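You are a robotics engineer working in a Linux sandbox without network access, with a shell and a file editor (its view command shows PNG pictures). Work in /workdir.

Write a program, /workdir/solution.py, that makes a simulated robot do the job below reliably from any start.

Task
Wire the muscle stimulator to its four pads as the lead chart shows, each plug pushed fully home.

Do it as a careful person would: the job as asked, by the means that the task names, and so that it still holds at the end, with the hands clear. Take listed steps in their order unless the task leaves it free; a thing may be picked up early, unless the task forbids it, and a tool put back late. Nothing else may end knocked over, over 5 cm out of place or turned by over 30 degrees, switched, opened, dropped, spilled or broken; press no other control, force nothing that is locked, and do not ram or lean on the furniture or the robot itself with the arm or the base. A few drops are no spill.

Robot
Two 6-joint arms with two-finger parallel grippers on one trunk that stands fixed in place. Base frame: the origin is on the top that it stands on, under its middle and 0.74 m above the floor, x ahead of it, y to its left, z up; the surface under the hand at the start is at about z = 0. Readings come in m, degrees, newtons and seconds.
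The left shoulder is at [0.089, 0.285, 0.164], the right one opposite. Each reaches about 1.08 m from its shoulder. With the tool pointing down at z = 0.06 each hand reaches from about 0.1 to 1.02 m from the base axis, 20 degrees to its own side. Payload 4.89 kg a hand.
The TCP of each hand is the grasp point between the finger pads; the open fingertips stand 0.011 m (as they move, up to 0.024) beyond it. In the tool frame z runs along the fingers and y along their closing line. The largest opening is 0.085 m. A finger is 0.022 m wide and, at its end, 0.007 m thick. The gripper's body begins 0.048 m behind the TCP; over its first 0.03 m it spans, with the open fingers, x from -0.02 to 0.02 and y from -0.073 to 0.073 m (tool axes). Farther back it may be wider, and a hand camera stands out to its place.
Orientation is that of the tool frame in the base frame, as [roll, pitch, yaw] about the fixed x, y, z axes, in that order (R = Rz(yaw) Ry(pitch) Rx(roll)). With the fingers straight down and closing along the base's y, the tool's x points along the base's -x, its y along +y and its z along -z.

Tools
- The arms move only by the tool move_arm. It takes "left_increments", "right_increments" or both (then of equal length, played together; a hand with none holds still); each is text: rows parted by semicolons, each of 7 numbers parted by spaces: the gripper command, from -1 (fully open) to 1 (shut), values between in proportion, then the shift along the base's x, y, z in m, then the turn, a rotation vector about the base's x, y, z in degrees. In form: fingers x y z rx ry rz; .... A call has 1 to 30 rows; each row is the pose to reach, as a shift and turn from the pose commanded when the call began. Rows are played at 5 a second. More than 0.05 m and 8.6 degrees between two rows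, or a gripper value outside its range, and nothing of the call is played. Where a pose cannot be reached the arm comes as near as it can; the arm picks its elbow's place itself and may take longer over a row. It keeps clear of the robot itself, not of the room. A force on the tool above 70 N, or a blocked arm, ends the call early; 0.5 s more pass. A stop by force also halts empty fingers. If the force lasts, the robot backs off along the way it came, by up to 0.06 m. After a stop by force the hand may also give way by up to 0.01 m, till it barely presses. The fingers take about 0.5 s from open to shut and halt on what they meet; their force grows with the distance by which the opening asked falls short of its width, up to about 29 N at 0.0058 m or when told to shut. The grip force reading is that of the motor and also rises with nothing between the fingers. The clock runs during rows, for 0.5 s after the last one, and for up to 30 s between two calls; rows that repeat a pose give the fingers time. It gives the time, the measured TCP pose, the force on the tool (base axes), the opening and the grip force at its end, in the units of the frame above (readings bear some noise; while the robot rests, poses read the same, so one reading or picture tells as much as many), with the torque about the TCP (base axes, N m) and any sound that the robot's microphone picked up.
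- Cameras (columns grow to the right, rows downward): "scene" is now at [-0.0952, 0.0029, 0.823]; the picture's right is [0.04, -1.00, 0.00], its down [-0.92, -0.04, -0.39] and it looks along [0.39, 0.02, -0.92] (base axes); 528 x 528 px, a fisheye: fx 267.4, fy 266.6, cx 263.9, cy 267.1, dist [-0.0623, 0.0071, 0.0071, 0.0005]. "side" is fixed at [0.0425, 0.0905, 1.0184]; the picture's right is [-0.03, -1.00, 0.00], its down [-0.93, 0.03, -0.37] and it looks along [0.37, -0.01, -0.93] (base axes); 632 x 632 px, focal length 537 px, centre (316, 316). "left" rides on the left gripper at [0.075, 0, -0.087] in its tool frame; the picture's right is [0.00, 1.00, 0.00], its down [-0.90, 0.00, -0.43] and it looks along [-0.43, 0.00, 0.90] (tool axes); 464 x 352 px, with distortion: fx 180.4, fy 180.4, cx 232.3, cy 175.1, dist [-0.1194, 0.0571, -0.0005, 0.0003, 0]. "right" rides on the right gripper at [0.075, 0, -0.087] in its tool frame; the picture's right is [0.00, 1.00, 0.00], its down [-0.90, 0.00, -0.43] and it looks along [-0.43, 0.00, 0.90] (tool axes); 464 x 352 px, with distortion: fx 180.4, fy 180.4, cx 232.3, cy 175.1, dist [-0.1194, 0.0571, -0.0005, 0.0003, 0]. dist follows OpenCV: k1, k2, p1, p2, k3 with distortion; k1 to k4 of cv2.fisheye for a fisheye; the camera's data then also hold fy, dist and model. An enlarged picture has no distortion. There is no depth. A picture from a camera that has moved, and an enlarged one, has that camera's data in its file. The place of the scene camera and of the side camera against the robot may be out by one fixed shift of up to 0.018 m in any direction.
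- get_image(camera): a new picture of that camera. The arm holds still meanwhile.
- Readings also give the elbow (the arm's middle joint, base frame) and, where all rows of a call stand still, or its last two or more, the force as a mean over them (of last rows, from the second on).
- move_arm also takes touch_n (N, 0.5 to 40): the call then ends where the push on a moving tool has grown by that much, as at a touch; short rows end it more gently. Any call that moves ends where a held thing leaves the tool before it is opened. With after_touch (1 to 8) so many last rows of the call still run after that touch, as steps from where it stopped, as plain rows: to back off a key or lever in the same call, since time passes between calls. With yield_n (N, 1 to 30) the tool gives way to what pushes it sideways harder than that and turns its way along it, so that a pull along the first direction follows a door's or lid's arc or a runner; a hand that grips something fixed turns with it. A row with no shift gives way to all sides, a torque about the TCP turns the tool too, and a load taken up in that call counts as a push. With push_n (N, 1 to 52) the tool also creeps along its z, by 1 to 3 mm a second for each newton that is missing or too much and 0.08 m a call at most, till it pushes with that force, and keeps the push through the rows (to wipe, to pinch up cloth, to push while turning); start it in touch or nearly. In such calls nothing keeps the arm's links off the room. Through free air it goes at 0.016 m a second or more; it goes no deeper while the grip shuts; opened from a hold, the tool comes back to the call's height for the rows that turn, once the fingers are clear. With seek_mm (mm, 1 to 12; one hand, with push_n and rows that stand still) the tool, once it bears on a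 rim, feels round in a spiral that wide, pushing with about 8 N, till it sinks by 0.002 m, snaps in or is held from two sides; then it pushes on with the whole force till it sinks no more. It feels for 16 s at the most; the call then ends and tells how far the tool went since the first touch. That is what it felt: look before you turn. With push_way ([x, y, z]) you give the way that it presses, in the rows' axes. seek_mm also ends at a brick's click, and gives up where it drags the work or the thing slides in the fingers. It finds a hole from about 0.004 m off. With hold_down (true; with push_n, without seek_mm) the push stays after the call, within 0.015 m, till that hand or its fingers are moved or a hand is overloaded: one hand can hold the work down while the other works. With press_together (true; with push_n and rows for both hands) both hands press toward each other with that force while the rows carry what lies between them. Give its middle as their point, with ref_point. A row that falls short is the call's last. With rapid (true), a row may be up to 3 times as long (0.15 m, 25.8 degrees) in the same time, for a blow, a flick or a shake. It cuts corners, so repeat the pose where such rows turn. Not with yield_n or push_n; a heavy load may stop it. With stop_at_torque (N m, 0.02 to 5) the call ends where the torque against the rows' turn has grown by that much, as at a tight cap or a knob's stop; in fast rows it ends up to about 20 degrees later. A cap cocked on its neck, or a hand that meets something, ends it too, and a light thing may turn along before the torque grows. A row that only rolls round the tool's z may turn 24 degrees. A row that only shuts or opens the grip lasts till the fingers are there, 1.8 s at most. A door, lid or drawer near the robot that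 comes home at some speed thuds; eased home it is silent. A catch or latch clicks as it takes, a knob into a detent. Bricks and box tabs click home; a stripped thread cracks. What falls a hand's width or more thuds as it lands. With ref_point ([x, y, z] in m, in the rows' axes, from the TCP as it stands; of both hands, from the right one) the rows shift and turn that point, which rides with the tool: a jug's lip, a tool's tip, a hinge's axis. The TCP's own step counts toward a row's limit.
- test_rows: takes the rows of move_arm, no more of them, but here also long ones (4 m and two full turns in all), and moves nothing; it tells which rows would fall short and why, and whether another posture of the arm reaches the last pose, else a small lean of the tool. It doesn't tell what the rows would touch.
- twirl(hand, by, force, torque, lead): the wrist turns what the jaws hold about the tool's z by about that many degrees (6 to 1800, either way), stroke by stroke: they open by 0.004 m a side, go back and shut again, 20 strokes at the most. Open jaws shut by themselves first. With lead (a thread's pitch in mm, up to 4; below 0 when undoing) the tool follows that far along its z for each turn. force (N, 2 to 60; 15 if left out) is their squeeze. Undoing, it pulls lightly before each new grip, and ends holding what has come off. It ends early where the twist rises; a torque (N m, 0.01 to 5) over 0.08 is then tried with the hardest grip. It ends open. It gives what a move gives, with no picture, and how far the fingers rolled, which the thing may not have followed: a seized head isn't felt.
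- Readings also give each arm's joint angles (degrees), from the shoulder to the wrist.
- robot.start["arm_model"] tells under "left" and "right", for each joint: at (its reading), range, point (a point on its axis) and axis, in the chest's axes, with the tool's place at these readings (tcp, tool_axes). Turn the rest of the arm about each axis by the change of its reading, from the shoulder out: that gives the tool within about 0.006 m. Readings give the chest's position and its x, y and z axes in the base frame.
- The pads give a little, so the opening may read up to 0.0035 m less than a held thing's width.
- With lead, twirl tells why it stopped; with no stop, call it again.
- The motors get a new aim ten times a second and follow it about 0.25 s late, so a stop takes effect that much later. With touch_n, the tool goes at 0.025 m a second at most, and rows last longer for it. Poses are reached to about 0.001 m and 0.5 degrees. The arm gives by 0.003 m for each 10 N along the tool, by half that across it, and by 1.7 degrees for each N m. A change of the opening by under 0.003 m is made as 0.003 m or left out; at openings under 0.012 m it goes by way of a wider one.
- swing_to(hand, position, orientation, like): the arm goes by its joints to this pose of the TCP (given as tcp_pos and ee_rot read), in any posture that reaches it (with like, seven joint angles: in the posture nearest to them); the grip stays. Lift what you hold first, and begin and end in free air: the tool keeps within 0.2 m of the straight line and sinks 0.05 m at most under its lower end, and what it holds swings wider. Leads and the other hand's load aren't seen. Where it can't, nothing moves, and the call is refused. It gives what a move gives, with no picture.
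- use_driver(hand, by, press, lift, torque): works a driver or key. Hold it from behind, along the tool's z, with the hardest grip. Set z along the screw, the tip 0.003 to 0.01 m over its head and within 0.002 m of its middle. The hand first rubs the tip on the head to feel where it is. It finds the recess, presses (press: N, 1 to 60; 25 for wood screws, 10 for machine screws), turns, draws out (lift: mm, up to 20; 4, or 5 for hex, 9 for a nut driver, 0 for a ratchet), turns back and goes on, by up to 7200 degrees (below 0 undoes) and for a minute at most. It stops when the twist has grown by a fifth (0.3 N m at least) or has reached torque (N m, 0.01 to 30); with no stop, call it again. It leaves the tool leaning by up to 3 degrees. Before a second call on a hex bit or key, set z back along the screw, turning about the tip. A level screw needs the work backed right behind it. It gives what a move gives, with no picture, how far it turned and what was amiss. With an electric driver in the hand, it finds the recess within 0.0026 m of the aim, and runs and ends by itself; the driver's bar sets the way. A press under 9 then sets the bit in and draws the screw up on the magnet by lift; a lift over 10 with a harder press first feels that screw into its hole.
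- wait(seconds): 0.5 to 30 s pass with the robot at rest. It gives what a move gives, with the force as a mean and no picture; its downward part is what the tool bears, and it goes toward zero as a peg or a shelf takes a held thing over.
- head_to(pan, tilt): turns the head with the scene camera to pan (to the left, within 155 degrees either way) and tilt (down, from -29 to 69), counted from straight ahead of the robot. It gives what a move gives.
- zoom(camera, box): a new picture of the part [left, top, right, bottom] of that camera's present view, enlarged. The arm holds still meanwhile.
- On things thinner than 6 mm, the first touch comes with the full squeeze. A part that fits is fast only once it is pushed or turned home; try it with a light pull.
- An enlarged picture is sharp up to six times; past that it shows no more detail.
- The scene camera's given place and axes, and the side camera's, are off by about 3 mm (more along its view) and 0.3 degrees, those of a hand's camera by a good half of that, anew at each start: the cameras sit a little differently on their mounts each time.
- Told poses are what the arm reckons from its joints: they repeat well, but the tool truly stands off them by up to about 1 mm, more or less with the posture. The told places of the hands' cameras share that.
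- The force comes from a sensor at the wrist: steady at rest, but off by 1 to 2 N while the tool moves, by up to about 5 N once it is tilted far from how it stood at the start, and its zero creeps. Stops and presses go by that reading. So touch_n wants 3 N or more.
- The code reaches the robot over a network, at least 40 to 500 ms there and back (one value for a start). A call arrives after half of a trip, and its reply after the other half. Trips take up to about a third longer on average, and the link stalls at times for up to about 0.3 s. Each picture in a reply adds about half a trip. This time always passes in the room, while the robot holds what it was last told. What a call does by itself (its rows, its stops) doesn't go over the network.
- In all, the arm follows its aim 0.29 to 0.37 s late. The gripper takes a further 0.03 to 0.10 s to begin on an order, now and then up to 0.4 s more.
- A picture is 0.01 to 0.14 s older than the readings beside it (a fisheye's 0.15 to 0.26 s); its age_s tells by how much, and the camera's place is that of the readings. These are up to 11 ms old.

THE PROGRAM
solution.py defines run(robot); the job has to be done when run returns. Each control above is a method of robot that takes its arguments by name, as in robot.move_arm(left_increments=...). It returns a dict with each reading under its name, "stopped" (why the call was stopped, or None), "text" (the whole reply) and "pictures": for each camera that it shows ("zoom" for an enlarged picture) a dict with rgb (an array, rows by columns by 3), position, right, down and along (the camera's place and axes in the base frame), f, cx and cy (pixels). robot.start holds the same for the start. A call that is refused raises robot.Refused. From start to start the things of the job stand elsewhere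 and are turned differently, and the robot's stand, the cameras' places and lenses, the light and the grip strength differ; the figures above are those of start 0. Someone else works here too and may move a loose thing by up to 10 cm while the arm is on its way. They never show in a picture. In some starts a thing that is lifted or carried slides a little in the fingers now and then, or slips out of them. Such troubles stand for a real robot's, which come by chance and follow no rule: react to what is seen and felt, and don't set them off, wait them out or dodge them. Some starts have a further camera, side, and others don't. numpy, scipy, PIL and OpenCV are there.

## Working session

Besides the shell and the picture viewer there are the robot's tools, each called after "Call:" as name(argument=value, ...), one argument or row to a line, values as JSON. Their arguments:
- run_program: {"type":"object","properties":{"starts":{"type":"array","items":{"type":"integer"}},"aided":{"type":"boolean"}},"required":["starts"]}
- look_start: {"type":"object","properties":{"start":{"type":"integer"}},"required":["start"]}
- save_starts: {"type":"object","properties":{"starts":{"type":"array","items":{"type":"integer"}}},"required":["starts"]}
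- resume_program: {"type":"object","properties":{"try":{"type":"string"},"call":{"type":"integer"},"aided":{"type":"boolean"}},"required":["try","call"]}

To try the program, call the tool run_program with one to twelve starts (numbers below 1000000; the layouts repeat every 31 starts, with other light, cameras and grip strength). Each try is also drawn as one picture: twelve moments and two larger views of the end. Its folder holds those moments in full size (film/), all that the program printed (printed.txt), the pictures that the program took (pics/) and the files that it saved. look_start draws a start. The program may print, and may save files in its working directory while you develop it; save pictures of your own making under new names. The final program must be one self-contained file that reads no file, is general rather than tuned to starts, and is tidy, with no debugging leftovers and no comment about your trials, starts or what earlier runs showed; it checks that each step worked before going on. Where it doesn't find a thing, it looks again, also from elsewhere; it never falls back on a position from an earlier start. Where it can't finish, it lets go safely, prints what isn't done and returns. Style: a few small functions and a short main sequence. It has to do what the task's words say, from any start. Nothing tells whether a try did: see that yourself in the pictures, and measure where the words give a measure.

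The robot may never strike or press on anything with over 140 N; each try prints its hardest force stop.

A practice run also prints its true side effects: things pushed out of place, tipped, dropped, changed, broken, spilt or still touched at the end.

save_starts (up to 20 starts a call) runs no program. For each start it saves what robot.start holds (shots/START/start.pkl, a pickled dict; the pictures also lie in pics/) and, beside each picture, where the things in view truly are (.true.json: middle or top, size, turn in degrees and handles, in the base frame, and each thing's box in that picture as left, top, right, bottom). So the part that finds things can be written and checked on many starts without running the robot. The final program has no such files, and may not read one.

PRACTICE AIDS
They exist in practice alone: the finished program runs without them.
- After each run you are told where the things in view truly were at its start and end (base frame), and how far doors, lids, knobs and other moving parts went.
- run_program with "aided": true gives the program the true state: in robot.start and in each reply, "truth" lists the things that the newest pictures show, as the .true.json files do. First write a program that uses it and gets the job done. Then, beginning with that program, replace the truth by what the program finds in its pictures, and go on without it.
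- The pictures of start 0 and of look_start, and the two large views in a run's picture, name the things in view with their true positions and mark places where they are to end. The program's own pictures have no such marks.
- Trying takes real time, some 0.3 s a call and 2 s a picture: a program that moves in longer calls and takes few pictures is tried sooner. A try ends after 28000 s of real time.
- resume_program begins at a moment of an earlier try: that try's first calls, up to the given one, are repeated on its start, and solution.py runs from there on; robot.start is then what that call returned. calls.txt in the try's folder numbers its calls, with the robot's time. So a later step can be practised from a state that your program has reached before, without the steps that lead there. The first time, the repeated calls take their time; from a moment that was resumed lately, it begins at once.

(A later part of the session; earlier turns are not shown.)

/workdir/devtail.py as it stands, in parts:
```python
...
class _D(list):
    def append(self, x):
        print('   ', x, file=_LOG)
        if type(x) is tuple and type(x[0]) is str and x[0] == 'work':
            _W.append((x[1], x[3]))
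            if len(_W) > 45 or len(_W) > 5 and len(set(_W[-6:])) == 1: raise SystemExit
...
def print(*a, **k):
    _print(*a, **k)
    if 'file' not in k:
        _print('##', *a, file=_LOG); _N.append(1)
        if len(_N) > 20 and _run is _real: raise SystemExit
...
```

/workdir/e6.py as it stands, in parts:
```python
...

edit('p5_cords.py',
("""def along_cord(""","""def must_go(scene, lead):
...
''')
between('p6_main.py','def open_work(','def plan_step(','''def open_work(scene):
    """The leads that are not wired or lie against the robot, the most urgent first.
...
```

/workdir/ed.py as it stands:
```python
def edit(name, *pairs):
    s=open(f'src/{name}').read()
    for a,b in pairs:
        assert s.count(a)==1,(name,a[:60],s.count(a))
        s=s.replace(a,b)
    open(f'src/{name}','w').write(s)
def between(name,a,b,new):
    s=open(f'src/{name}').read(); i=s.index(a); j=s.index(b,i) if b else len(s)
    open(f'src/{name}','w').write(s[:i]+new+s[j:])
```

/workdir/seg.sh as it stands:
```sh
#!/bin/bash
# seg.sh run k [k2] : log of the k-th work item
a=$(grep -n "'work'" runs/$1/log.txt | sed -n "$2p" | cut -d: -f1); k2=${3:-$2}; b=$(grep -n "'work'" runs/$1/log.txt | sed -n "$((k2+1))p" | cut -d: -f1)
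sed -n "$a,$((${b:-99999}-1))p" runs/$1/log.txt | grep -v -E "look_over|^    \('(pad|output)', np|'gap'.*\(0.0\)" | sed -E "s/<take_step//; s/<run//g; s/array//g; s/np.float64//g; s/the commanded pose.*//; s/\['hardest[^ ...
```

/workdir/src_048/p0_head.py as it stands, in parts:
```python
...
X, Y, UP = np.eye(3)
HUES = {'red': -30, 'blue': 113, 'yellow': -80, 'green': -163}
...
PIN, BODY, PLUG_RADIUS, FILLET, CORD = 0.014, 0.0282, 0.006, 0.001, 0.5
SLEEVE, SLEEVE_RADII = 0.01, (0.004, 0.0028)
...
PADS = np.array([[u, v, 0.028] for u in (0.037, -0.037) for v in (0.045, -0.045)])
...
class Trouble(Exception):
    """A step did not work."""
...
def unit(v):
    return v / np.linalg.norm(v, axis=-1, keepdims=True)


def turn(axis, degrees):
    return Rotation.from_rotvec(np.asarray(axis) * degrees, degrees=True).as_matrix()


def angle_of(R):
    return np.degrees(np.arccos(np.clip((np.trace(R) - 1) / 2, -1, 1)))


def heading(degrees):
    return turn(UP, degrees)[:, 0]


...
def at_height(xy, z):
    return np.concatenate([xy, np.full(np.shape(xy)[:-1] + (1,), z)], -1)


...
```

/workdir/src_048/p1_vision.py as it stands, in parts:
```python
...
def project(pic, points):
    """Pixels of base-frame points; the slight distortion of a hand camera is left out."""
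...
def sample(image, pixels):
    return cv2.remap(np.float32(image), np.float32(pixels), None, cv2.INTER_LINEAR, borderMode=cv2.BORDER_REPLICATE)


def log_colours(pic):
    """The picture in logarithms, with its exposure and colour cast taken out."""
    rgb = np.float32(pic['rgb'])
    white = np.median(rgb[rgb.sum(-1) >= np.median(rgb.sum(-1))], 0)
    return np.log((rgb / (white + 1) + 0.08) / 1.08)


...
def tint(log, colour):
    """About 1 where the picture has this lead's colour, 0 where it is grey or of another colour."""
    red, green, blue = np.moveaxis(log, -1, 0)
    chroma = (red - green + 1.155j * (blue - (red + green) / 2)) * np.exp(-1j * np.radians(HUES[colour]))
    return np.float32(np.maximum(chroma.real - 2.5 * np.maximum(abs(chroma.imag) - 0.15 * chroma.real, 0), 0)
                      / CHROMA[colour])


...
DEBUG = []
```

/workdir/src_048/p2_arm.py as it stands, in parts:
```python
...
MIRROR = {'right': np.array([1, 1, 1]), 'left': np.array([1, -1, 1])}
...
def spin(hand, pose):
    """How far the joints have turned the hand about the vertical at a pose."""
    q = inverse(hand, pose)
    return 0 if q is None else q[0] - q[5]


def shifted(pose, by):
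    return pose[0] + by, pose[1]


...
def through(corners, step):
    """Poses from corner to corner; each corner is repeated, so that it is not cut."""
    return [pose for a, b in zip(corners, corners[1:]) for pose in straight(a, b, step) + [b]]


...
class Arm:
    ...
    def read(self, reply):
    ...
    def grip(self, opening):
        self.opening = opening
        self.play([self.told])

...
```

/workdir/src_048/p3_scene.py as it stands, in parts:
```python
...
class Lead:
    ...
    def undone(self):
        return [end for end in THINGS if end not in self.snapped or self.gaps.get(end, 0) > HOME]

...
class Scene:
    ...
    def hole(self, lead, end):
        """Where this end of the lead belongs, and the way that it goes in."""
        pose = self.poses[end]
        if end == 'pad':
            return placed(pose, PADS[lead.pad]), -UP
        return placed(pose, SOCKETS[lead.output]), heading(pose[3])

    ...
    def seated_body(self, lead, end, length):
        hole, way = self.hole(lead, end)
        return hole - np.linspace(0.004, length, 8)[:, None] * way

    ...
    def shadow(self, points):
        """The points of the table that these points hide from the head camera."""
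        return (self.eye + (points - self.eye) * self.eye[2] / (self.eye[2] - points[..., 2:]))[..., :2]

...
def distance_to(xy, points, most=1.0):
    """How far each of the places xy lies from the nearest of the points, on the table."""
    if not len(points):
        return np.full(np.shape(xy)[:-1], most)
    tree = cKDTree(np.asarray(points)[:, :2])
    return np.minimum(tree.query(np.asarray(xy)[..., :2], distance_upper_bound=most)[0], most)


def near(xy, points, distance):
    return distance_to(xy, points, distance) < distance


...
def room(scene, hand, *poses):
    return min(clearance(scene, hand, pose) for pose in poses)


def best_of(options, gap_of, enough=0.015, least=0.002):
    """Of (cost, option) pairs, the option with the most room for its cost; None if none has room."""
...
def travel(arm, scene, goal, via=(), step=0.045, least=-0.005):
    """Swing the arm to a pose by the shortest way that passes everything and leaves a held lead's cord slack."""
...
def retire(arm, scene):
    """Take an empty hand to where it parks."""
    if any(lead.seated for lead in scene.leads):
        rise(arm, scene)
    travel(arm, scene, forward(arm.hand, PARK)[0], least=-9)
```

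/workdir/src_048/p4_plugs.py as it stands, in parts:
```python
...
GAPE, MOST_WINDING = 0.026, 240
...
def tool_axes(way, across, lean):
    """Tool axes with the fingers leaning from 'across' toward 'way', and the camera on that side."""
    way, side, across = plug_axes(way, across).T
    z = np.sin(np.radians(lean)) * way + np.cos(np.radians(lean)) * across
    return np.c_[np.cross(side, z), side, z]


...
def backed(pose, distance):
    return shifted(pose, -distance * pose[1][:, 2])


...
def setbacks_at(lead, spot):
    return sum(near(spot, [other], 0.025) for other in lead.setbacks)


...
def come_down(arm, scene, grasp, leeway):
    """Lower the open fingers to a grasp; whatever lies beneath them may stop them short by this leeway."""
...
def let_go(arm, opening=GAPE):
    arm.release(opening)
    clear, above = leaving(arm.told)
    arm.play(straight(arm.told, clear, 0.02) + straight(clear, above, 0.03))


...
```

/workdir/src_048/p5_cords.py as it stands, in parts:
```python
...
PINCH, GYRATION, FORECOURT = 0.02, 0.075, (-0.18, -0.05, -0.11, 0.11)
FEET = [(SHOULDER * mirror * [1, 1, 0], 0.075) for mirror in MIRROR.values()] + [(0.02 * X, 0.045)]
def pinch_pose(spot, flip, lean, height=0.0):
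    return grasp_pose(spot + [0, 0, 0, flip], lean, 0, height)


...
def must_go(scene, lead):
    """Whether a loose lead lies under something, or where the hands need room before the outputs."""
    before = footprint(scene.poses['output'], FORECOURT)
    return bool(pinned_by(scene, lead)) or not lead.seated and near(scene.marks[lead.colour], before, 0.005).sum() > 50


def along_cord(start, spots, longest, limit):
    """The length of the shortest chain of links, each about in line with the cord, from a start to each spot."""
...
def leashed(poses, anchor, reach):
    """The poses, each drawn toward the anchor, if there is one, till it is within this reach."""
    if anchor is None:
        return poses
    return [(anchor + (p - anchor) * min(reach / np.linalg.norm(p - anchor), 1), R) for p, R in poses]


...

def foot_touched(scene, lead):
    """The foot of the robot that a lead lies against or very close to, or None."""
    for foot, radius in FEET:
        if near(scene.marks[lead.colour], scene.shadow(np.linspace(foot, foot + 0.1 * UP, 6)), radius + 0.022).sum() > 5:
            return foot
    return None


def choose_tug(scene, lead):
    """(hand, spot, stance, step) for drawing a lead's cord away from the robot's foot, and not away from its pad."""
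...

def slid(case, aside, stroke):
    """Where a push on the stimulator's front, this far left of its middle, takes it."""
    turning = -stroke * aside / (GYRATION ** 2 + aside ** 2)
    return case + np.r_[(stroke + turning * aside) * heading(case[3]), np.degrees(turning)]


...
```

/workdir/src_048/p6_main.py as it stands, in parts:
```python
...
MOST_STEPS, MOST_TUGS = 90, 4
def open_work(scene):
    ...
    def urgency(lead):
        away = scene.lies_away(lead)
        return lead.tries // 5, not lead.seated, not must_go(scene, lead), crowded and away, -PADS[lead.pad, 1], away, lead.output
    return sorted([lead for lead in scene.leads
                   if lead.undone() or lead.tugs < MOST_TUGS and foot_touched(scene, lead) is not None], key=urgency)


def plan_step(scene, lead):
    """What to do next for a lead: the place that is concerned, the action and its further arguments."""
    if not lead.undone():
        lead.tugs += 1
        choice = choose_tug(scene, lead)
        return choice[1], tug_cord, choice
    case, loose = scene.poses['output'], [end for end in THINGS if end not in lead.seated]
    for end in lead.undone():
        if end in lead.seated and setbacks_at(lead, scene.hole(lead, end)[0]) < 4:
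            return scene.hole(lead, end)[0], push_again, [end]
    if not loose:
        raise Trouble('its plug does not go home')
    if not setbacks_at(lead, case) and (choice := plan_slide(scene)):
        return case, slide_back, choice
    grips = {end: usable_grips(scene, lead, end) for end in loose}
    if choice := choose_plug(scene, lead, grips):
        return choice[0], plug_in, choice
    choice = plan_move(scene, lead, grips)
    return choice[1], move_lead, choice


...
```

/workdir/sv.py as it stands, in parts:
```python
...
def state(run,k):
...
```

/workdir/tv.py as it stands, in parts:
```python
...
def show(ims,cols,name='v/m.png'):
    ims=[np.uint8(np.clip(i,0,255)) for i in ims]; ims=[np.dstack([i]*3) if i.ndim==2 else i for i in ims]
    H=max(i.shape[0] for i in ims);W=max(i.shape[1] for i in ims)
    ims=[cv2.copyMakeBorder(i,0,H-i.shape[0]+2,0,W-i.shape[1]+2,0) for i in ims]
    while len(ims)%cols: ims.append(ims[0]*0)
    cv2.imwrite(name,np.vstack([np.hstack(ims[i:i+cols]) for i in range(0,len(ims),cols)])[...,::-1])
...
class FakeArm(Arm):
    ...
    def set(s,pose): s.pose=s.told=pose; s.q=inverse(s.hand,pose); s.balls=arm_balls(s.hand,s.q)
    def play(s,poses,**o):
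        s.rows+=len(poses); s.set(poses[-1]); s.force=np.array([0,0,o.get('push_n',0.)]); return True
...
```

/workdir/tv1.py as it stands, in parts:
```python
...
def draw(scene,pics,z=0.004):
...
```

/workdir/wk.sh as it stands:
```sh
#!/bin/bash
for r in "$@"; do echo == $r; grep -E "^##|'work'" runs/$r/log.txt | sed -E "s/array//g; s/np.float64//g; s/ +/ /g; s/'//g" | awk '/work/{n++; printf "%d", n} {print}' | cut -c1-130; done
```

View /workdir/v/m.png

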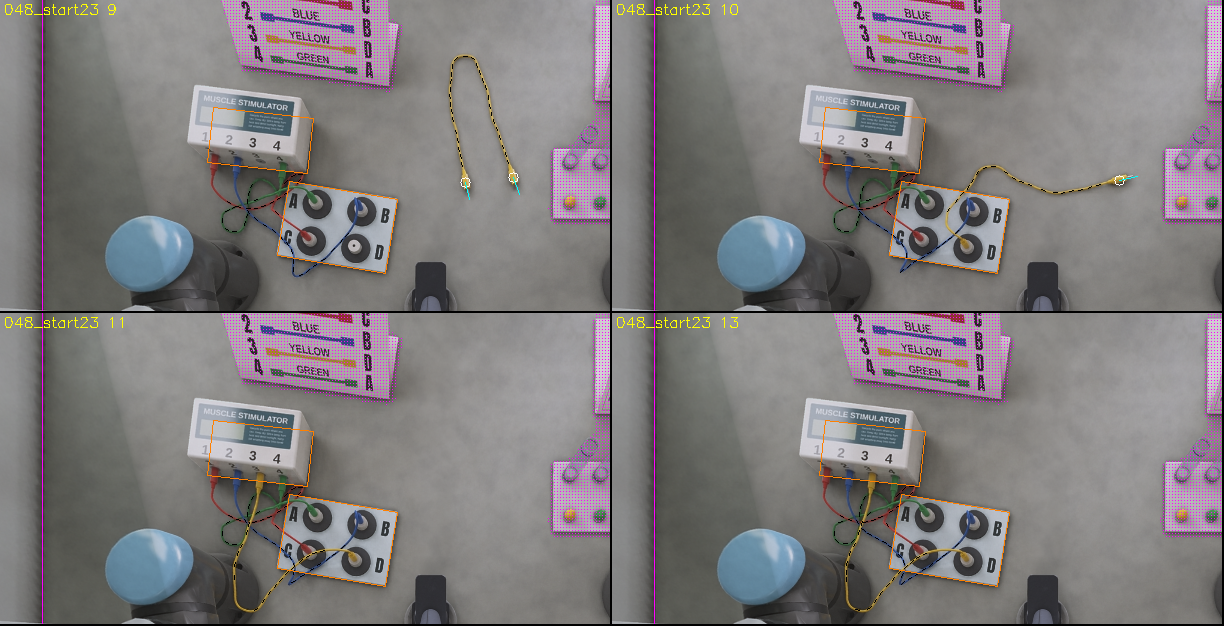

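```bash
cd /workdir && for r in runs/0[34]*; do n=$(grep -c "'work'.*tug_cord" $r/log.txt 2>/dev/null); [ "${n:-0}" -gt 0 ] && { echo "== $r: $n"; ./wk.sh ${r#runs/} | grep -A1 tug_cord | grep -E "tug_cord|^##" | cut -c1-110; }; done; tail -3 runs/048_start23/calls.txt | cut -c1-200; grep -n "'work'" runs/048_start23/log.txt | sed -n 11p | cut -c1-40; sed -n 545,553p runs/048_start23/log.txt | cut -c1-120
```

```text
== runs/030_start5: 19
15 (work, red, [], tug_cord, ([ 0.168 , 0.4945, 0. , 30. ]), ((0, -35), ([0.0576, 0.0397, 0.015 ])))
## red lead: there is no room for the hand
16 (work, red, [], tug_cord, ([ 0.198, 0.496, 0. , 170. ]), ((0, 35), ([0.0253, 0.0653, 0.015 ])))
17 (work, red, [], tug_cord, ([ 0.2055, 0.3655, 0. , 170. ]), ((20, 20), ([ 0.0344, -0.0609, 0.015 ])))
## red lead: the red lead is not where it was
18 (work, red, [], tug_cord, ([ 0.1995, 0.505 , 0. , 170. ]), ((0, 35), ([0.0224, 0.0663, 0.015 ])))
19 (work, red, [], tug_cord, ([ 0.1695, 0.367 , 0. , 170. ]), ((0, 35), ([ 0.063 , -0.0305, 0.015 ])))
## red lead: the red lead is not where it was
20 (work, red, [], tug_cord, ([ 0.219 , 0.3415, 0. , 130. ]), ((0, 20), ([ 0.0282, -0.0641, 0.015 ])))
## red lead: the red lead is not where it was
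21 (work, red, [], tug_cord, ([ 0.246 , 0.2935, 0. , 100. ]), ((0, 20), ([ 0.0579, -0.0394, 0.015 ])))
## red lead: the red lead is not where it was
22 (work, red, [], tug_cord, ([ 0.1695, 0.367 , 0. , 170. ]), ((0, 35), ([ 0.063 , -0.0305, 0.015 ])))
## red lead: the red lead is not where it was
23 (work, red, [], tug_cord, ([ 0.219 , 0.3415, 0. , 130. ]), ((0, 20), ([ 0.0282, -0.0641, 0.015 ])))
## red lead: the red lead is not where it was
24 (work, red, [], tug_cord, ([0.186 , 0.5125, 0. , 0. ]), ((20, -35), ([0.0564, 0.0414, 0.015 ])))
25 (work, red, [], tug_cord, ([ 0.2415, 0.295 , 0. , 100. ]), ((0, 0), ([ 0.0577, -0.0397, 0.015 ])))
## red lead: the red lead is not where it was
26 (work, red, [], tug_cord, ([ 0.1845, 0.517 , 0. , 20. ]), ((0, -35), ([0.0552, 0.043 , 0.015 ])))
27 (work, red, [], tug_cord, ([ 0.2175, 0.5125, 0. , 140. ]), ((0, 35), ([0.0235, 0.066 , 0.015 ])))
## red lead: there is no room for the hand
28 (work, red, [], tug_cord, ([ 0.195 , 0.3595, 0. , 150. ]), ((0, 35), ([ 0.0305, -0.063 , 0.015 ])))
## red lead: the red lead is not where it was
29 (work, red, [], tug_cord, ([ 0.168 , 0.4945, 0. , 80. ]), ((-20, -35), ([0.0186, 0.0675, 0.015 ])))
## red lead: there is no room for the hand
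30 (work, red, [], tug_cord, ([ 0.189, 0.523, 0. , 10. ]), ((0, -35), ([0.0547, 0.0437, 0.015 ])))
31 (work, red, [], tug_cord, ([ 0.21 , 0.5425, 0. , 140. ]), ((20, 35), ([0.0542, 0.0443, 0.015 ])))
## red lead: something lies in the way of the fingers
32 (work, red, [], tug_cord, ([ 0.2055, 0.5425, 0. , 150. ]), ((20, 35), ([0.0535, 0.0451, 0.015 ])))
33 (work, red, [], tug_cord, ([0.1875, 0.5425, 0. , 0. ]), ((0, -35), ([0.0505, 0.0485, 0.015 ])))
## red lead: the red lead is not where it was
== runs/035_start4: 4
4 (work, red, [], tug_cord, ([ 0.1815, 0.364 , 0. , 110. ]), ((0, 35), ([ 0.075 , -0.1062, 0.015 ])))
## red lead: the red lead is not where it was
5 (work, red, [], tug_cord, ([0.171 , 0.4855, 0. , 0. ]), ((180, 35), ([ 0.061 , -0.0344, 0.015 ])))
## red lead: there is no room for the hand
6 (work, red, [], tug_cord, ([0.1755, 0.484 , 0. , 0. ]), ((200, 35), ([ 0.06 , -0.0361, 0.015 ])))
7 (work, red, [], tug_cord, ([ 0.1725, 0.4825, 0. , 160. ]), ((20, 35), ([ 0.06 , -0.036, 0.015])))
## red lead: there is no room for the hand
== runs/048_start21: 3
14 (work, red, [], tug_cord, ([ 0.1965, 0.5455, 0. , 40. ]), ((200, 35), ([0.0976, 0.0218, 0.015 ])))
## red lead: the red lead is not where it was
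15 (work, red, [], tug_cord, ([ 0.2205, 0.5575, 0. , 10. ]), ((20, -20), ([0.0983, 0.0184, 0.015 ])))
## red lead: the red lead is not where it was
16 (work, red, [], tug_cord, ([ 0.1965, 0.5455, 0. , 40. ]), ((200, 35), ([0.0976, 0.0218, 0.015 ])))
## red lead: the red lead is not where it was
== runs/048_start23: 4
11 (work, yellow, [], tug_cord, ([ 0.1815, 0.367 , 0. , 170. ]), ((0, 35), ([ 0.0078, -0.0696, 0.015 ])))
## yellow lead: the yellow lead is not where it was
12 (work, yellow, [], tug_cord, ([ 0.1815, 0.367 , 0. , 170. ]), ((0, 35), ([ 0.0078, -0.0696, 0.015 ])))
## yellow lead: another cord lies between the fingers
13 (work, yellow, [], tug_cord, ([ 0.123 , 0.2605, 0.008 , 130. ]), ((180, 0), ([ 0.0477, -0.1208, 0.0211])))
## yellow lead: the yellow lead is not where it was
14 (work, yellow, [], tug_cord, ([ 0.123 , 0.2605, 0.008 , 130. ]), ((180, 0), ([ 0.0477, -0.1208, 0.0211])))
## yellow lead: the yellow lead is not where it was
418 892.6 s zoom
419 892.8 s zoom
420 893.0 s zoom
552:    ('work', 'yellow', [], 'tug_cord
374 t730 travel<retire<withdraw r [-0.0397 -0.2126  0.6716] [180, 0, -100] F [0.2, -0.7, -0.5] w 0.0256 0.1   
375 z101 look<look_over<survey scene real 979
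376 z102 look<look_over<survey scene real 979
377 z103 look<look_over<survey scene real 980
    ('pad', np.float32(0.84))
    ('output', np.float32(0.66))
    ('state', {'red': ['pad', 'output'], 'blue': ['pad', 'output'], 'yellow': ['pad', 'output'], 'green': ['pad', 'outpu
    ('work', 'yellow', [], 'tug_cord', array([  0.1815,   0.367 ,   0.    , 170.    ]), ((0, 35), array([ 0.0078, -0.069
378 t754 travel<pinch<tug_cord r [0.202  0.283  0.3214] [171, -24, -168] F [0.2, 0.2, 0.7] w 0.0194 0.0   
```

View /workdir/runs/048_start23/film.png

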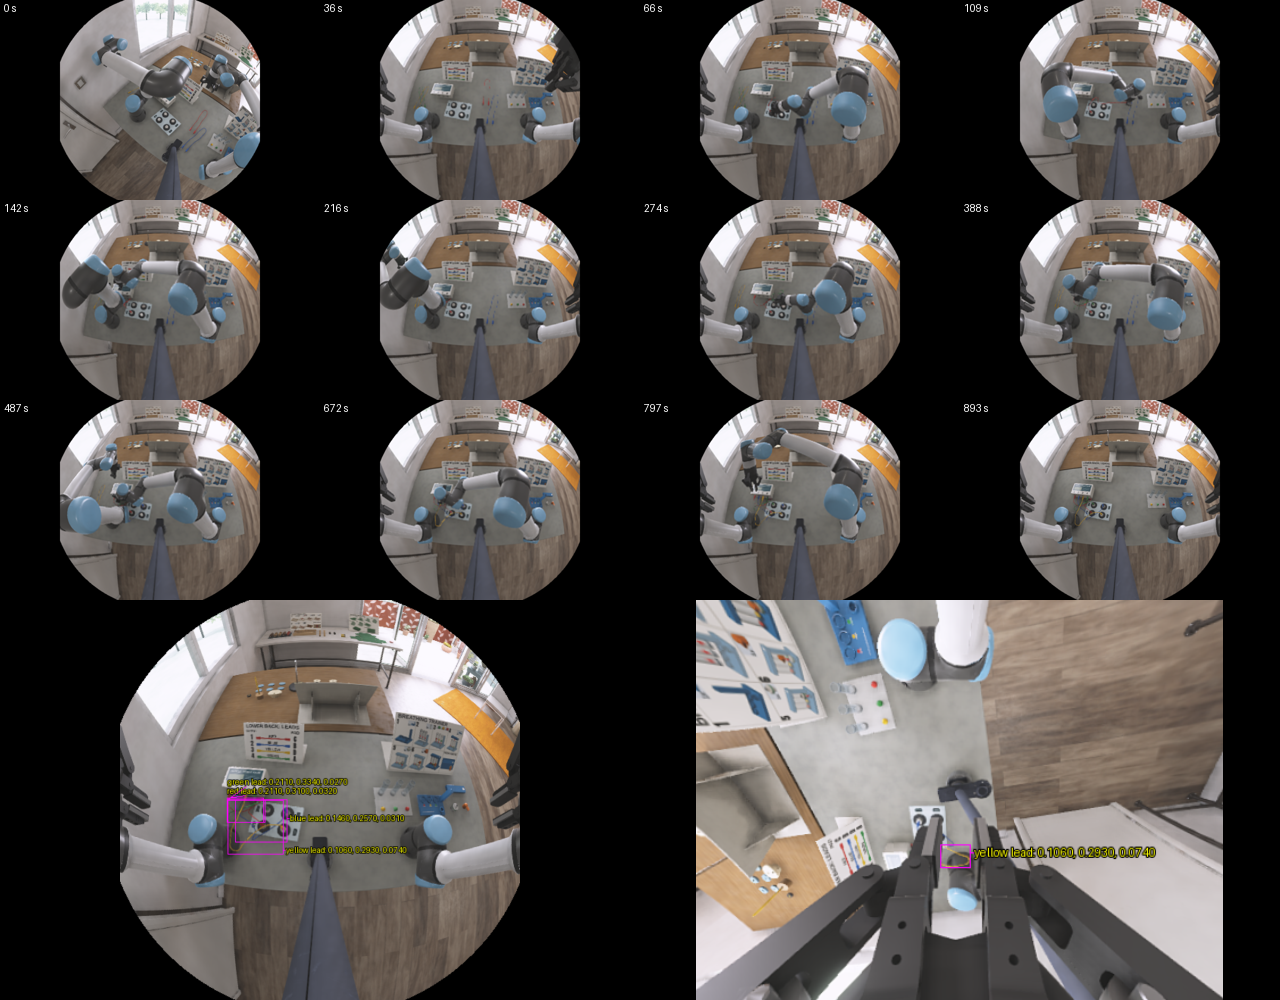

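```bash
cd /workdir && cat > q.py <<'E'
from sv import *
import glob,os
ims=[]
for r in sorted(glob.glob('runs/04[2-8]*')):
    run=r[5:]
    L=open(r+'/log.txt').read()
    if "'shift'" not in L: continue
    n=L.count("'work'")
    try: sc,pics=state(run,n+1)
    except Exception as e: print(run,'err',e); continue
    foot=FEET[1][0]; out=[]
    for c in HUES:
        m=sc.marks[c]
        if not len(m): out.append(None); continue
        out.append([int(1000*np.sort(distance_to(m,sc.shadow(np.linspace(f,f+z*UP,10))))[5]) for f,z in ((foot,0.1),(foot,0.19),(FEET[2][0],0.1))])
    print(run,out,flush=True)
    im=draw(sc,pics)[110:,170:560].copy(); cv2.putText(im,run,(3,14),0,0.5,(255,255,0),1); ims.append(im)
show(ims,5)
E
timeout 560 python q.py
```

```text
042_start13 [[217, 217, 229], [397, 397, 157], [633, 633, 449], [256, 256, 244]]
042_start15 [[170, 163, 316], [176, 176, 276], [137, 137, 264], [198, 198, 220]]
042_start16 [[162, 156, 321], [180, 179, 339], [195, 195, 269], [217, 217, 354]]
042_start18 [[152, 152, 336], [179, 179, 344], [238, 238, 256], [239, 239, 356]]
042_start45 [[111, 95, 316], [163, 149, 323], [164, 163, 256], [143, 143, 354]]
042_start51 [[93, 80, 318], [122, 122, 309], [405, 405, 229], [165, 165, 254]]
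045_start13 [[180, 152, 351], [176, 164, 351], [172, 172, 287], [141, 141, 399]]
045_start36 [[105, 105, 267], [176, 176, 275], [161, 161, 204], [189, 189, 319]]
045_start37 [[174, 132, 350], [134, 116, 333], [143, 131, 277], [119, 117, 482]]
045_start44 [[182, 152, 351], [176, 163, 351], [159, 158, 288], [152, 152, 380]]
045_start50 [[155, 155, 228], [176, 176, 236], [172, 172, 166], [168, 168, 283]]
045_start82 [[120, 105, 341], [336, 336, 270], [125, 125, 252], [284, 284, 162]]
046_start113 [[123, 109, 323], [123, 123, 309], [122, 122, 248], [185, 185, 278]]
046_start32 [[167, 162, 329], [174, 173, 262], [177, 177, 289], [223, 223, 397]]
046_start35 [[68, 68, 298], [175, 175, 257], [181, 181, 213], [205, 205, 227]]
046_start40 [[211, 211, 142], [262, 262, 255], [301, 301, 114], [332, 332, 109]]
046_start41 [[234, 234, 143], [288, 288, 195], [305, 305, 101], [336, 336, 233]]
046_start76 [[166, 137, 322], [186, 175, 262], [157, 153, 328], [165, 165, 379]]
047_start107 [[175, 159, 311], [160, 155, 317], [158, 158, 250], [166, 166, 370]]
047_start144 [[363, 363, 179], [133, 119, 311], [295, 295, 249], [138, 138, 359]]
048_start21 [[93, 77, 335], [184, 172, 260], [163, 163, 242], [162, 162, 260]]
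048_start22 [[209, 185, 359], [211, 198, 360], [212, 210, 296], [182, 182, 434]]
048_start23 [[148, 148, 263], [136, 136, 207], [26, 26, 175], [99, 99, 293]]
048_start24 [[126, 118, 299], [121, 121, 263], [162, 162, 237], [199, 199, 354]]
048_start25 [[181, 159, 371], [187, 151, 347], [166, 147, 294], [116, 100, 436]]
048_start26 [[157, 157, 295], [178, 178, 321], [182, 182, 188], [259, 259, 186]]
```

View /workdir/v/m.png

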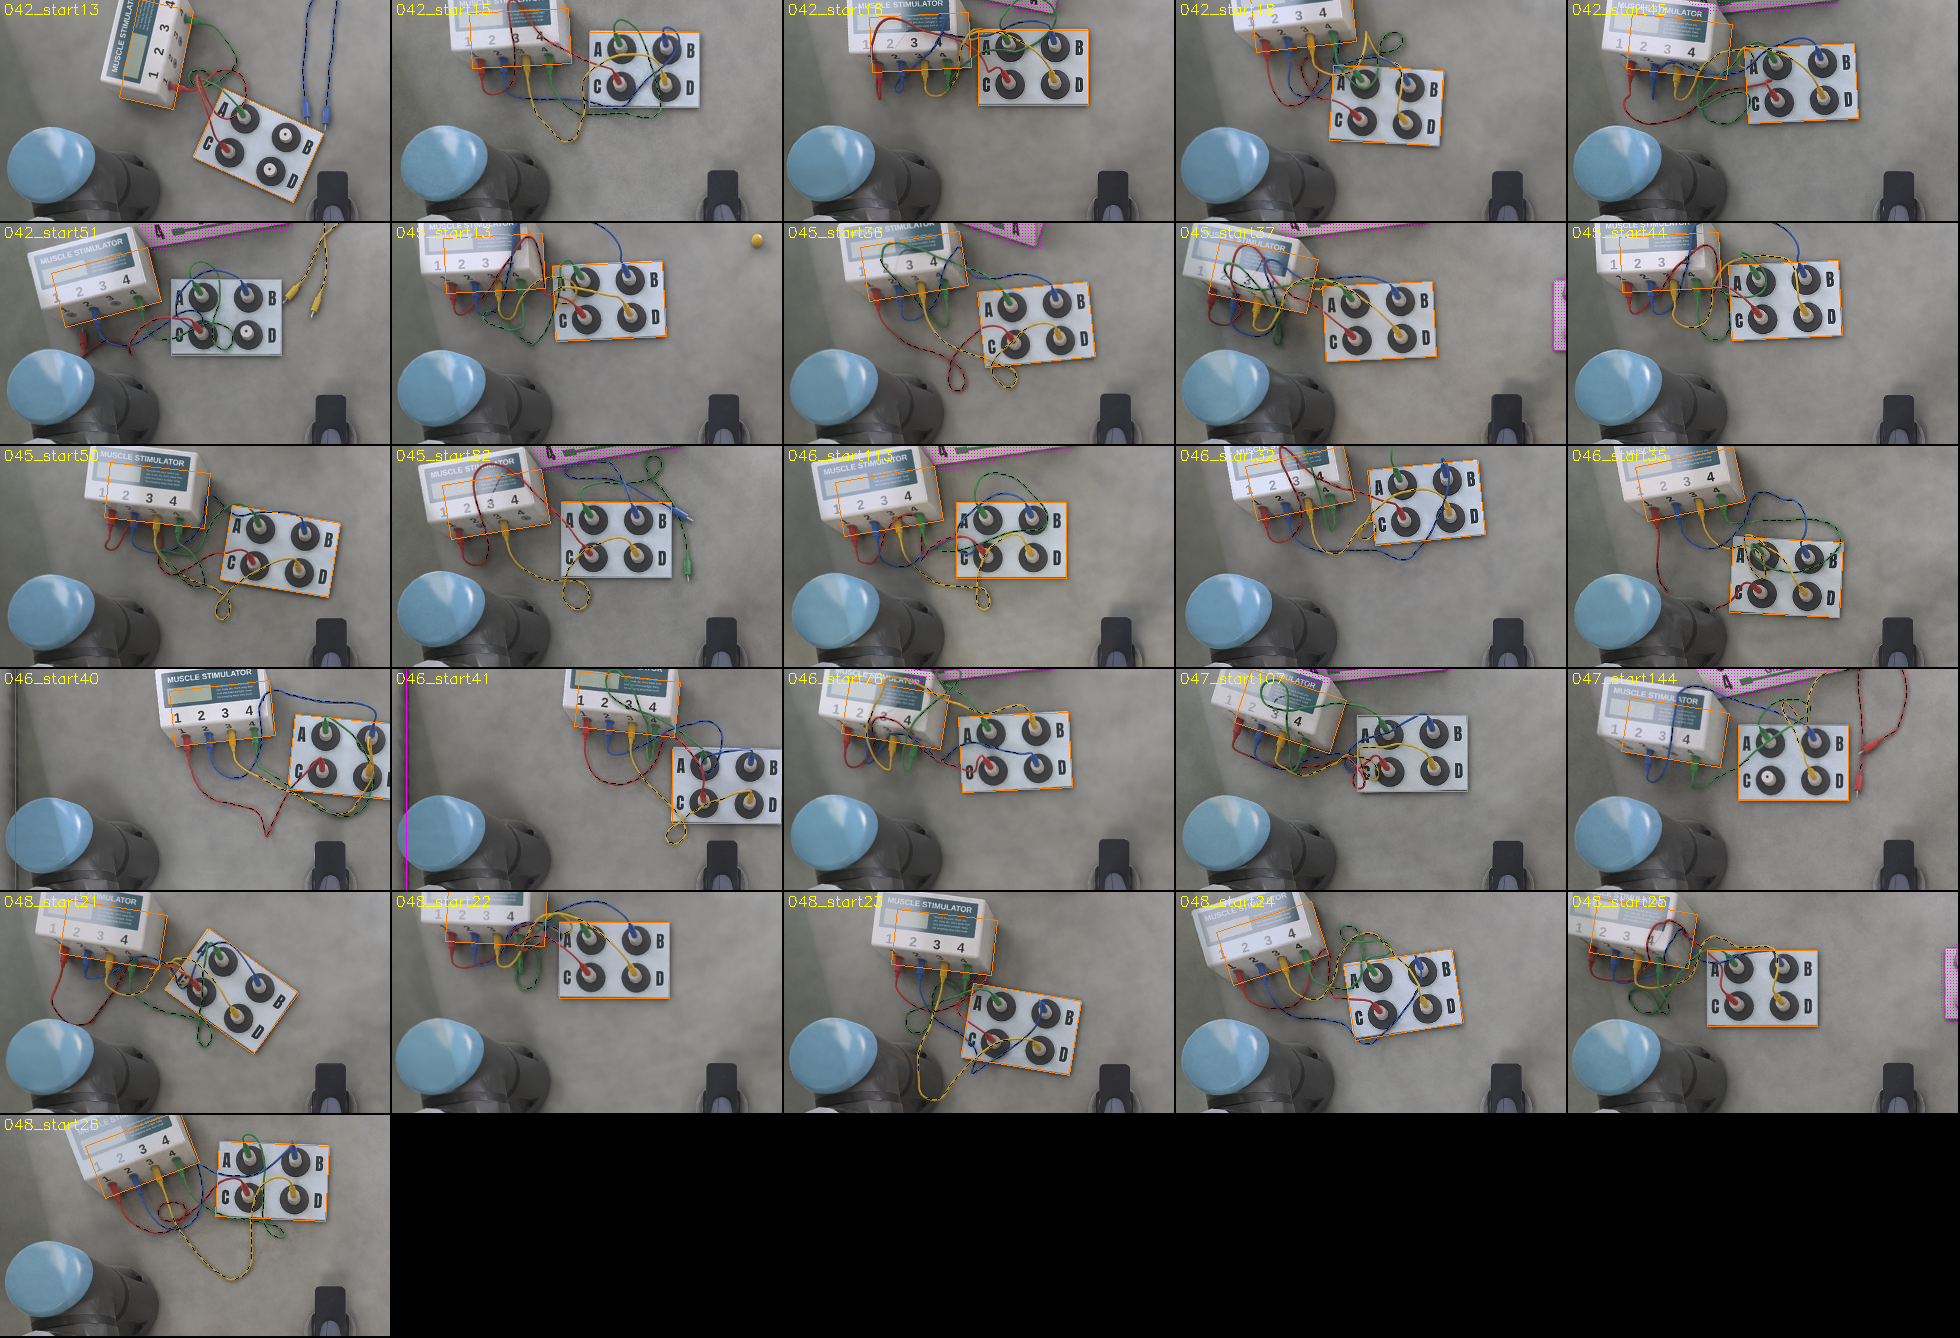

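```bash
cd /workdir && ./wk.sh 046_start35 | tail -5; cat > q.py <<'E'
from ed import *
between('p5_cords.py','def foot_touched','def slid(','''def lies_at_foot(scene, lead):
    """Whether a lead lies against a foot of the robot, close to it or where the foot hides it."""
    feet = [(scene.shadow(np.linspace(foot, foot + 0.14 * UP, 8)), radius + 0.02) for foot, radius in FEET]
    return any(near(scene.marks[lead.colour], *foot).sum() > 5 for foot in feet)


def hover_views(scene, place):
    """Two pictures of a place from a hand that hovers over it and turns in between."""
    def hover(yaw):
        return at_height(place[:2], 0.22) - 0.04 * heading(yaw), tool_axes(heading(yaw), -UP, 0)
    options = [(abs(spin(hand, hover(yaw)) - spin(hand, hover(yaw + 100))) / 10000, (hand, hover(yaw), hover(yaw + 100)))
               for hand, yaw in product(MIRROR, range(0, 360, 20))]
    if (choice := best_of(options, lambda option: room(scene, *option))) is None:
        raise Trouble('there is no room to look at it')
    arm, pics = scene.arms[choice[0]], []
    arm.opening = PINCH
    for pose in choice[1:]:
        travel(arm, scene, pose)
        pics.append(arm.look(at_height(place[:2], 0.04), 1.3))
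    retire(arm, scene)
    return pics


def in_space(scene, colour, pics):
    """A lead's marks, each raised along the head camera's ray to where these pictures show the cord too, or else NaN."""
    shares = np.linspace(0, 0.16, 100)[:, None]
    rays = (1 - shares) * at_height(scene.marks[colour], 0)[:, None] + shares * scene.eye
    seen = np.min([sample(cv2.dilate(tint(log_colours(pic), colour), np.ones((4, 4))), project(pic, rays)) for pic in pics], 0)
    best = ndimage.gaussian_filter1d(np.minimum(seen, 0.6), 2).argmax(1)
    return np.where(seen.max(1, keepdims=True) > 0.4, rays[range(len(rays)), best], np.nan)


def arched_places(scene, lead, top):
    """(cost, spot, length) for pinching a wired cord wherever it stands, about this length of it from its pad plug's top."""
    spots = np.reshape(scene.cords[lead.colour], (-1, 4))
    runs = np.nan_to_num(along_cord(np.r_[scene.shadow(top), 0, np.nan], spots, 0.1, CORD), posinf=0)
    costs = abs(runs - 0.2) / 10 + 0.01 * np.array([setbacks_at(lead, spot) for spot in spots])
    if not len(spots):
        raise Trouble('it is not in view')
    pics, places = hover_views(scene, 0.6 * spots[costs.argmin(), :3] + 0.4 * top), []
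    cords = {colour: in_space(scene, colour, pics) for colour in HUES if len(scene.marks[colour])}
    DEBUG.append(('space', {c: (len(p), int(np.isfinite(p[:, 0]).sum())) for c, p in cords.items()}))
    others = np.nan_to_num(np.vstack([-UP] + [cords[colour] for colour in cords if colour != lead.colour]), nan=-1)
    for spot, run, cost in zip(spots, runs, costs):
        points = cords[lead.colour][near(scene.marks[lead.colour], [spot], 0.012)]
        points = points[np.isfinite(points[:, 0])]
        if len(points) < 15:
            continue
        middle = points.mean(0)
        _, spread, (way, *_) = np.linalg.svd(points - middle, full_matrices=False)
        if spread[1] < 0.4 * spread[0] and abs(way[2]) < 0.8:
            crowding = max(0.025 - cdist([middle], others).min(), 0)
            pose = np.r_[middle[:2], max(middle[2] - 0.012, 0), np.degrees(np.arctan2(way[1], way[0]))]
            places.append((cost + crowding, pose, max(0.8 * run, np.linalg.norm(middle - top))))
    return places


def plan_draw(scene, lead, top, hand, grasp, length):
    """Poses that take a pinched cord over the top of its pad plug and down beyond it, away from the robot; or None."""
    away = unit(unit((top - scene.hole(lead, 'output')[0]) * [1, 1, 0]) + 0.7 * X)

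    def poses(goal):
        corners = [(p, grasp[1]) for p in (grasp[0], at_height(grasp[0][:2], 0.15), at_height(goal[:2], 0.15), goal)]
        return leashed(through(corners, 0.005), top, length + 0.02)
    options = [(abs(veer) / 5000 + z / 5, at_height(top[:2], z) + max(length - 0.06, 0.04) * turn(UP, veer) @ away)
               for veer, z in product(range(-60, 61, 20), (0.045, 0.07, 0.11))]
    goal = best_of(options, lambda goal: room(scene, hand, *poses(goal)[:8:-6]))
    DEBUG.append(('draw', hand, grasp[0], length, goal))
    return None if goal is None else poses(goal)


def tug_cord(scene, lead):
    """Draw a wired cord away from the robot, gently enough to leave its plugs in."""
    top = scene.seated_body(lead, 'pad', BODY + SLEEVE)[-1]
    options = [(cost + abs(lean) / 4000, (hand, pinch_pose(spot, flip, lean), length))
               for (cost, spot, length), hand, flip, lean in product(arched_places(scene, lead, top), MIRROR, (0, 180), (0, -20, 20))]
    for _ in range(6):
        choice = best_of(options, lambda option: room(scene, option[0], shifted(option[1], 0.012 * UP), backed(option[1], 0.09)))
        if choice is None or (path := plan_draw(scene, lead, top, *choice)):
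            break
        options = [pair for pair in options if pair[1][0] != choice[0] or angle_of(pair[1][1][1] @ choice[1][1].T) > 45]
    if choice is None or path is None:
        raise Trouble('there is no room to take it')
    arm, grasp = scene.arms[choice[0]], choice[1]
    lead.setbacks.append(scene.shadow(grasp[0]))
    arm.opening = GAPE
    travel(arm, scene, backed(grasp, 0.09))
    come_down(arm, scene, grasp, 0.0105)
    arm.grip(0)
    if not 0.0012 < arm.width < 0.008:
        raise Trouble('it is not in the fingers')
    arm.play(path, 30, touch_n=4)
    let_go(arm)


''')
edit('p6_main.py',
('''        return lead.tries // 5, not lead.seated, not must_go(scene, lead), crowded and away, -PADS[lead.pad, 1], away, lead.output
    return sorted([lead for lead in scene.leads
                   if lead.undone() or lead.tugs < MOST_TUGS and foot_touched(scene, lead) is not None], key=urgency)
''','''        return lead.tries // 5, not lead.seated, not must_go(scene, lead), crowded and away, -PADS[lead.pad, 1], away, lead.output
    return (sorted([lead for lead in scene.leads if lead.undone()], key=urgency)
            or [lead for lead in scene.leads if lead.tugs < MOST_TUGS and lies_at_foot(scene, lead)])
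'''),
('''        choice = choose_tug(scene, lead)
        return choice[1], tug_cord, choice
''','''        return scene.hole(lead, 'pad')[0], tug_cord, []
'''))
E
python q.py && cat pre.py > t17.py && echo "PRESET = {}" >> t17.py && ./build.sh t17.py && cat > q.py <<'E'
from sv import *
sc,pics=state('048_start23',11); l=sc.leads[2]; l.gaps={'pad':0,'output':0}
top=sc.seated_body(l,'pad',BODY+SLEEVE)[-1]; print(top)
spots=np.reshape(sc.cords['yellow'],(-1,4)); runs=along_cord(np.r_[sc.shadow(top),0,np.nan],spots,0.1,CORD)
np.set_printoptions(precision=3)
print(np.c_[spots,runs][runs.argsort()][::2])
import tv
class A(FakeArm):
    def look(s,*a): print('look',s.hand,s.pose[0],s.q.round()); return None
sc.arms={h:A(h) for h in MIRROR}
hover_views(sc,0.6*spots[abs(runs-0.2).argmin(),:3]+0.4*top)
E
python q.py
```

```text
9 (work, blue, [output], plug_in, ([ 0.1275, -0.053 , 0. , 220. ]), (output, right, 7))
## red lead: there is no room to take it
10 (work, yellow, [pad, output], move_lead, ([ 0.36 , 0.5995, 0. , 70. ]), )
11 (work, yellow, [pad, output], plug_in, ([ 0.225, -0.041, 0. , 170. ]), (pad, left, 42))
12 (work, yellow, [output], plug_in, ([ 0.2025, -0.014 , 0. , 230. ]), (output, right, 7))
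[0.1 0.1 0.1]
[[  0.145   0.216   0.008 100.      0.055]
 [  0.134   0.246   0.008 120.      0.085]
 [  0.111   0.276   0.008 130.      0.121]
 [  0.087   0.3     0.    140.      0.155]
 [  0.061   0.322   0.    140.      0.189]
 [  0.029   0.349   0.    120.      0.232]
 [  0.181   0.367   0.    170.        inf]
 [  0.198   0.363   0.    160.        inf]
 [  0.119   0.391   0.    170.        inf]]
look right [0.107 0.285 0.22 ] [ 75.  29.  71. 101.  90.  35.]
look right [0.045 0.285 0.22 ] [ 80.  29.  72. 101.  90. -60.]Traceback (most recent call last):
  File "/workdir/q.py", line 11, in <module>
    hover_views(sc,0.6*spots[abs(runs-0.2).argmin(),:3]+0.4*top)
    ~~~~~~~~~~~^^^^^^^^^^^^^^^^^^^^^^^^^^^^^^^^^^^^^^^^^^^^^^^^^
  File "<string>", line 1869, in hover_views
  File "<string>", line 1037, in retire
  File "<string>", line 1028, in rise
TypeError: FakeArm.play() takes 2 positional arguments but 3 were given
```

```bash
cd /workdir && sed -i 's/def play(s,poses,\*\*o)/def play(s,poses,at_once=20,**o)/; s/s.heard=..; s.taken_at/s.heard=""; s.stopped=None; s.taken_at/' tv.py && grep -n "class FakeArm" -A2 tv.py | cut -c1-120; sed -n 372,378p runs/048_start23/calls.txt | cut -c1-80
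```

```text
38:class FakeArm(Arm):
39-    def __init__(s,hand): s.hand=hand; s.heard=""; s.stopped=None; s.taken_at=s.anchor=None; s.bracing=False; s.width
40-    def set(s,pose): s.pose=s.told=pose; s.q=inverse(s.hand,pose); s.balls=arm_balls(s.hand,s.q)
372 723.6 s move_arm
373 728.4 s move_arm
374 730.3 s move_arm
375 730.4 s zoom
376 730.6 s zoom
377 730.8 s zoom
378 754.1 s move_arm
```

Call:
resume_program(
  try="048_start23",
  call=374,
  aided=true,
)

```text
start 23: the program ran to its end; ended at 857 s after 66 calls; force stops 0; side effects: none; picture: runs/049_start23/film.png
truly, at the start (base frame, m): red lead middle [0.373, -0.062, 0.002]; red plug middle [0.228, -0.028, 0.006], turned -95.0 degrees; red plug middle [0.224, -0.073, 0.006], turned -95.0 degrees; blue lead middle [0.204, -0.116, 0.002]; blue plug middle [0.064, -0.059, 0.006], turned -96.0 degrees; blue plug middle [0.059, -0.105, 0.006], turned -96.0 degrees; yellow lead middle [0.309, 0.591, 0.003]; yellow plug middle [0.177, 0.663, 0.006], turned -104.0 degrees; yellow plug middle [0.163, 0.619, 0.006], turned -110.0 degrees; green lead middle [0.318, 0.605, 0.004]; green plug middle [0.177, 0.565, 0.006], turned -70.0 degrees; green plug middle [0.189, 0.525, 0.006], turned -71.0 degrees; lead chart middle [0.533, 0.224, 0.089], turned -98.0 degrees; muscle stimulator middle [0.34, 0.343, 0.037], turned -97.0 degrees; clear tube middle [0.295, -0.275, 0.064], turned 180.0 degrees; leaflet middle [0.831, -0.08, 0.133], turned 90.0 degrees
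truly, at the end (base frame, m): red lead middle [0.211, 0.309, 0.033]; red plug middle [0.137, 0.238, 0.04], turned -2.0 degrees; red plug middle [0.281, 0.417, 0.036], turned -97.0 degrees; blue lead middle [0.146, 0.255, 0.032]; blue plug middle [0.196, 0.137, 0.04], turned 98.0 degrees; blue plug middle [0.276, 0.373, 0.036], turned -96.0 degrees; yellow lead middle [0.134, 0.201, 0.04]; yellow plug middle [0.123, 0.149, 0.04], turned 57.0 degrees; yellow plug middle [0.271, 0.329, 0.036], turned 83.0 degrees; green lead middle [0.211, 0.333, 0.027]; green plug middle [0.266, 0.286, 0.036], turned 83.0 degrees; green plug middle [0.21, 0.226, 0.04], turned -8.0 degrees
yellow lead: there is no room to take it
yellow lead: there is no room to take it
```

```bash
cd /workdir && W=170 ./seg.sh 049_start23 1 4 | grep -v "travel<retire\|rise<" | cut -c1-170; python sv.py 049_start23 1 2 3 5
```

```text
 ('work', 'yellow', [], 'tug_cord', ([0.1224, 0.1473, 0.028 ]), [])
20 t761 travel<hover_views<arched_places r [0.1024 0.1649 0.3619] [180, 0, 133] F [0.0, -0.3, -0.2] w 0.0194 0.1 
21 t763 travel<hover_views<arched_places r [0.0918 0.2138 0.2198] [180, 0, 100] F [0.1, 0.0, 0.3] w 0.0194 0.1 
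22 z013 look<hover_views<arched_places right real 67
23 t767 travel<hover_views<arched_places r [0.1233 0.267 0.2197] [-180, 0, -160] F [-0.5, -0.9, -0.9] w 0.0194 0.0 
24 z014 look<hover_views<arched_places right real 74
 ('space', {'red': (1082, 656), 'blue': (1093, 747), 'yellow': (1738, 1599), 'green': (858, 685)})
## yellow lead: there is no room to take it
 ('state', {'red': ['pad', 'output'], 'blue': ['pad', 'output'], 'yellow': ['pad', 'output'], 'green': ['pad', 'output']})
 ('work', 'yellow', [], 'tug_cord', ([0.1224, 0.1473, 0.028 ]), [])
31 t783 travel<hover_views<arched_places r [0.1025 0.1656 0.3619] [180, 0, 133] F [0.0, -0.2, -0.1] w 0.0194 0.1 
32 t784 travel<hover_views<arched_places r [0.0924 0.2139 0.2197] [180, 0, 100] F [0.6, -1.0, 0.1] w 0.0194 0.1 
33 z018 look<hover_views<arched_places right real 107
34 t788 travel<hover_views<arched_places r [0.1228 0.2673 0.2199] [-180, 0, -160] F [0.0, -0.3, -0.6] w 0.0194 0.0 
35 z019 look<hover_views<arched_places right real 114
 ('space', {'red': (1078, 658), 'blue': (1098, 745), 'yellow': (1737, 1610), 'green': (861, 689)})
## yellow lead: there is no room to take it
 ('state', {'red': ['pad', 'output'], 'blue': ['pad', 'output'], 'yellow': ['pad', 'output'], 'green': ['pad', 'output']})
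 ('work', 'yellow', [], 'tug_cord', ([0.1224, 0.1473, 0.028 ]), [])
42 t804 travel<hover_views<arched_places r [0.1025 0.1655 0.3617] [179, 0, 133] F [-0.3, -0.8, -0.5] w 0.0194 0.0 
43 t806 travel<hover_views<arched_places r [0.092 0.2134 0.2196] [-180, 0, 100] F [0.5, -0.8, -0.6] w 0.0194 0.0 
44 z023 look<hover_views<arched_places right real 146
45 t810 travel<hover_views<arched_places r [0.1229 0.2671 0.2199] [-180, 0, -160] F [-0.7, 0.0, -0.6] w 0.0194 0.1 
46 z024 look<hover_views<arched_places right real 153
 ('space', {'red': (1073, 637), 'blue': (1088, 723), 'yellow': (1738, 1605), 'green': (856, 669)})
 ('draw', 'right', ([0.0897, 0.2488, 0.0925]), (0.10760577745785109), ([0.1242, 0.0998, 0.045 ]))
50 t823 travel<tug_cord r [0.1905 0.2286 0.2136] [-179, 1, -61] F [0.0, -0.1, -0.3] w 0.0256 0.0 
51 t824 travel<tug_cord r [0.0893 0.249 0.1827] [180, 0, -52] F [0.3, -0.3, -0.1] w 0.0256 0.0 
52 t825 come_down<tug_cord r [0.0896 0.2487 0.1142] [180, 0, -52] F [-0.6, -0.6, 0.0] w 0.0256 0.1 
53 t827 come_down<tug_cord r [0.0895 0.2492 0.093 ] [180, 0, -52] F [-0.4, -0.7, 0.2] w 0.0256 0.1 
54 t828 grip<tug_cord r [0.0895 0.2491 0.093 ] [180, 0, -52] F [0.1, -1.0, 0.3] w 0.0014 30.1 
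55 t835 tug_cord r [0.1089 0.1669 0.1499] [180, 0, -52] F [-0.4, 0.6, -0.1] w 0.0014 30.2 
56 t842 tug_cord r [0.1245 0.0999 0.0747] [-180, 0, -52] F [-0.3, -0.3, 0.0] w 0.0014 29.6 
57 t844 tug_cord r [0.1246 0.0999 0.0446] [-180, 0, -52] F [-0.4, -0.6, 1.1] w 0.0014 30.2 
58 t845 grip<release<let_go r [0.1247 0.0999 0.0447] [180, 0, -52] F [-0.4, -0.3, 0.8] w 0.0256 0.1 
59 t847 let_go<tug_cord r [0.1244 0.099 0.1656] [180, 0, -52] F [-0.4, 0.1, -1.3] w 0.0256 0.1 Traceback (most recent call last):
  File "/workdir/sv.py", line 22, in <module>
    sc,pics=state(run,int(a)); im=draw(sc,pics)[20:,70:680].copy(); cv2.putText(im,f'{run} {a}',(3,14),0,0.5,(255,255,0),1); ims.append(im)
            ~~~~~^^^^^^^^^^^^
  File "/workdir/sv.py", line 5, in state
    L=open(f'runs/{run}/log.txt').read().split('\n'); W=[i for i,l in enumerate(L) if "'work'" in l]+[len(L)-1]; i=W[k-1]
                                                                                                                   ~^^^^^
IndexError: list index out of range
```

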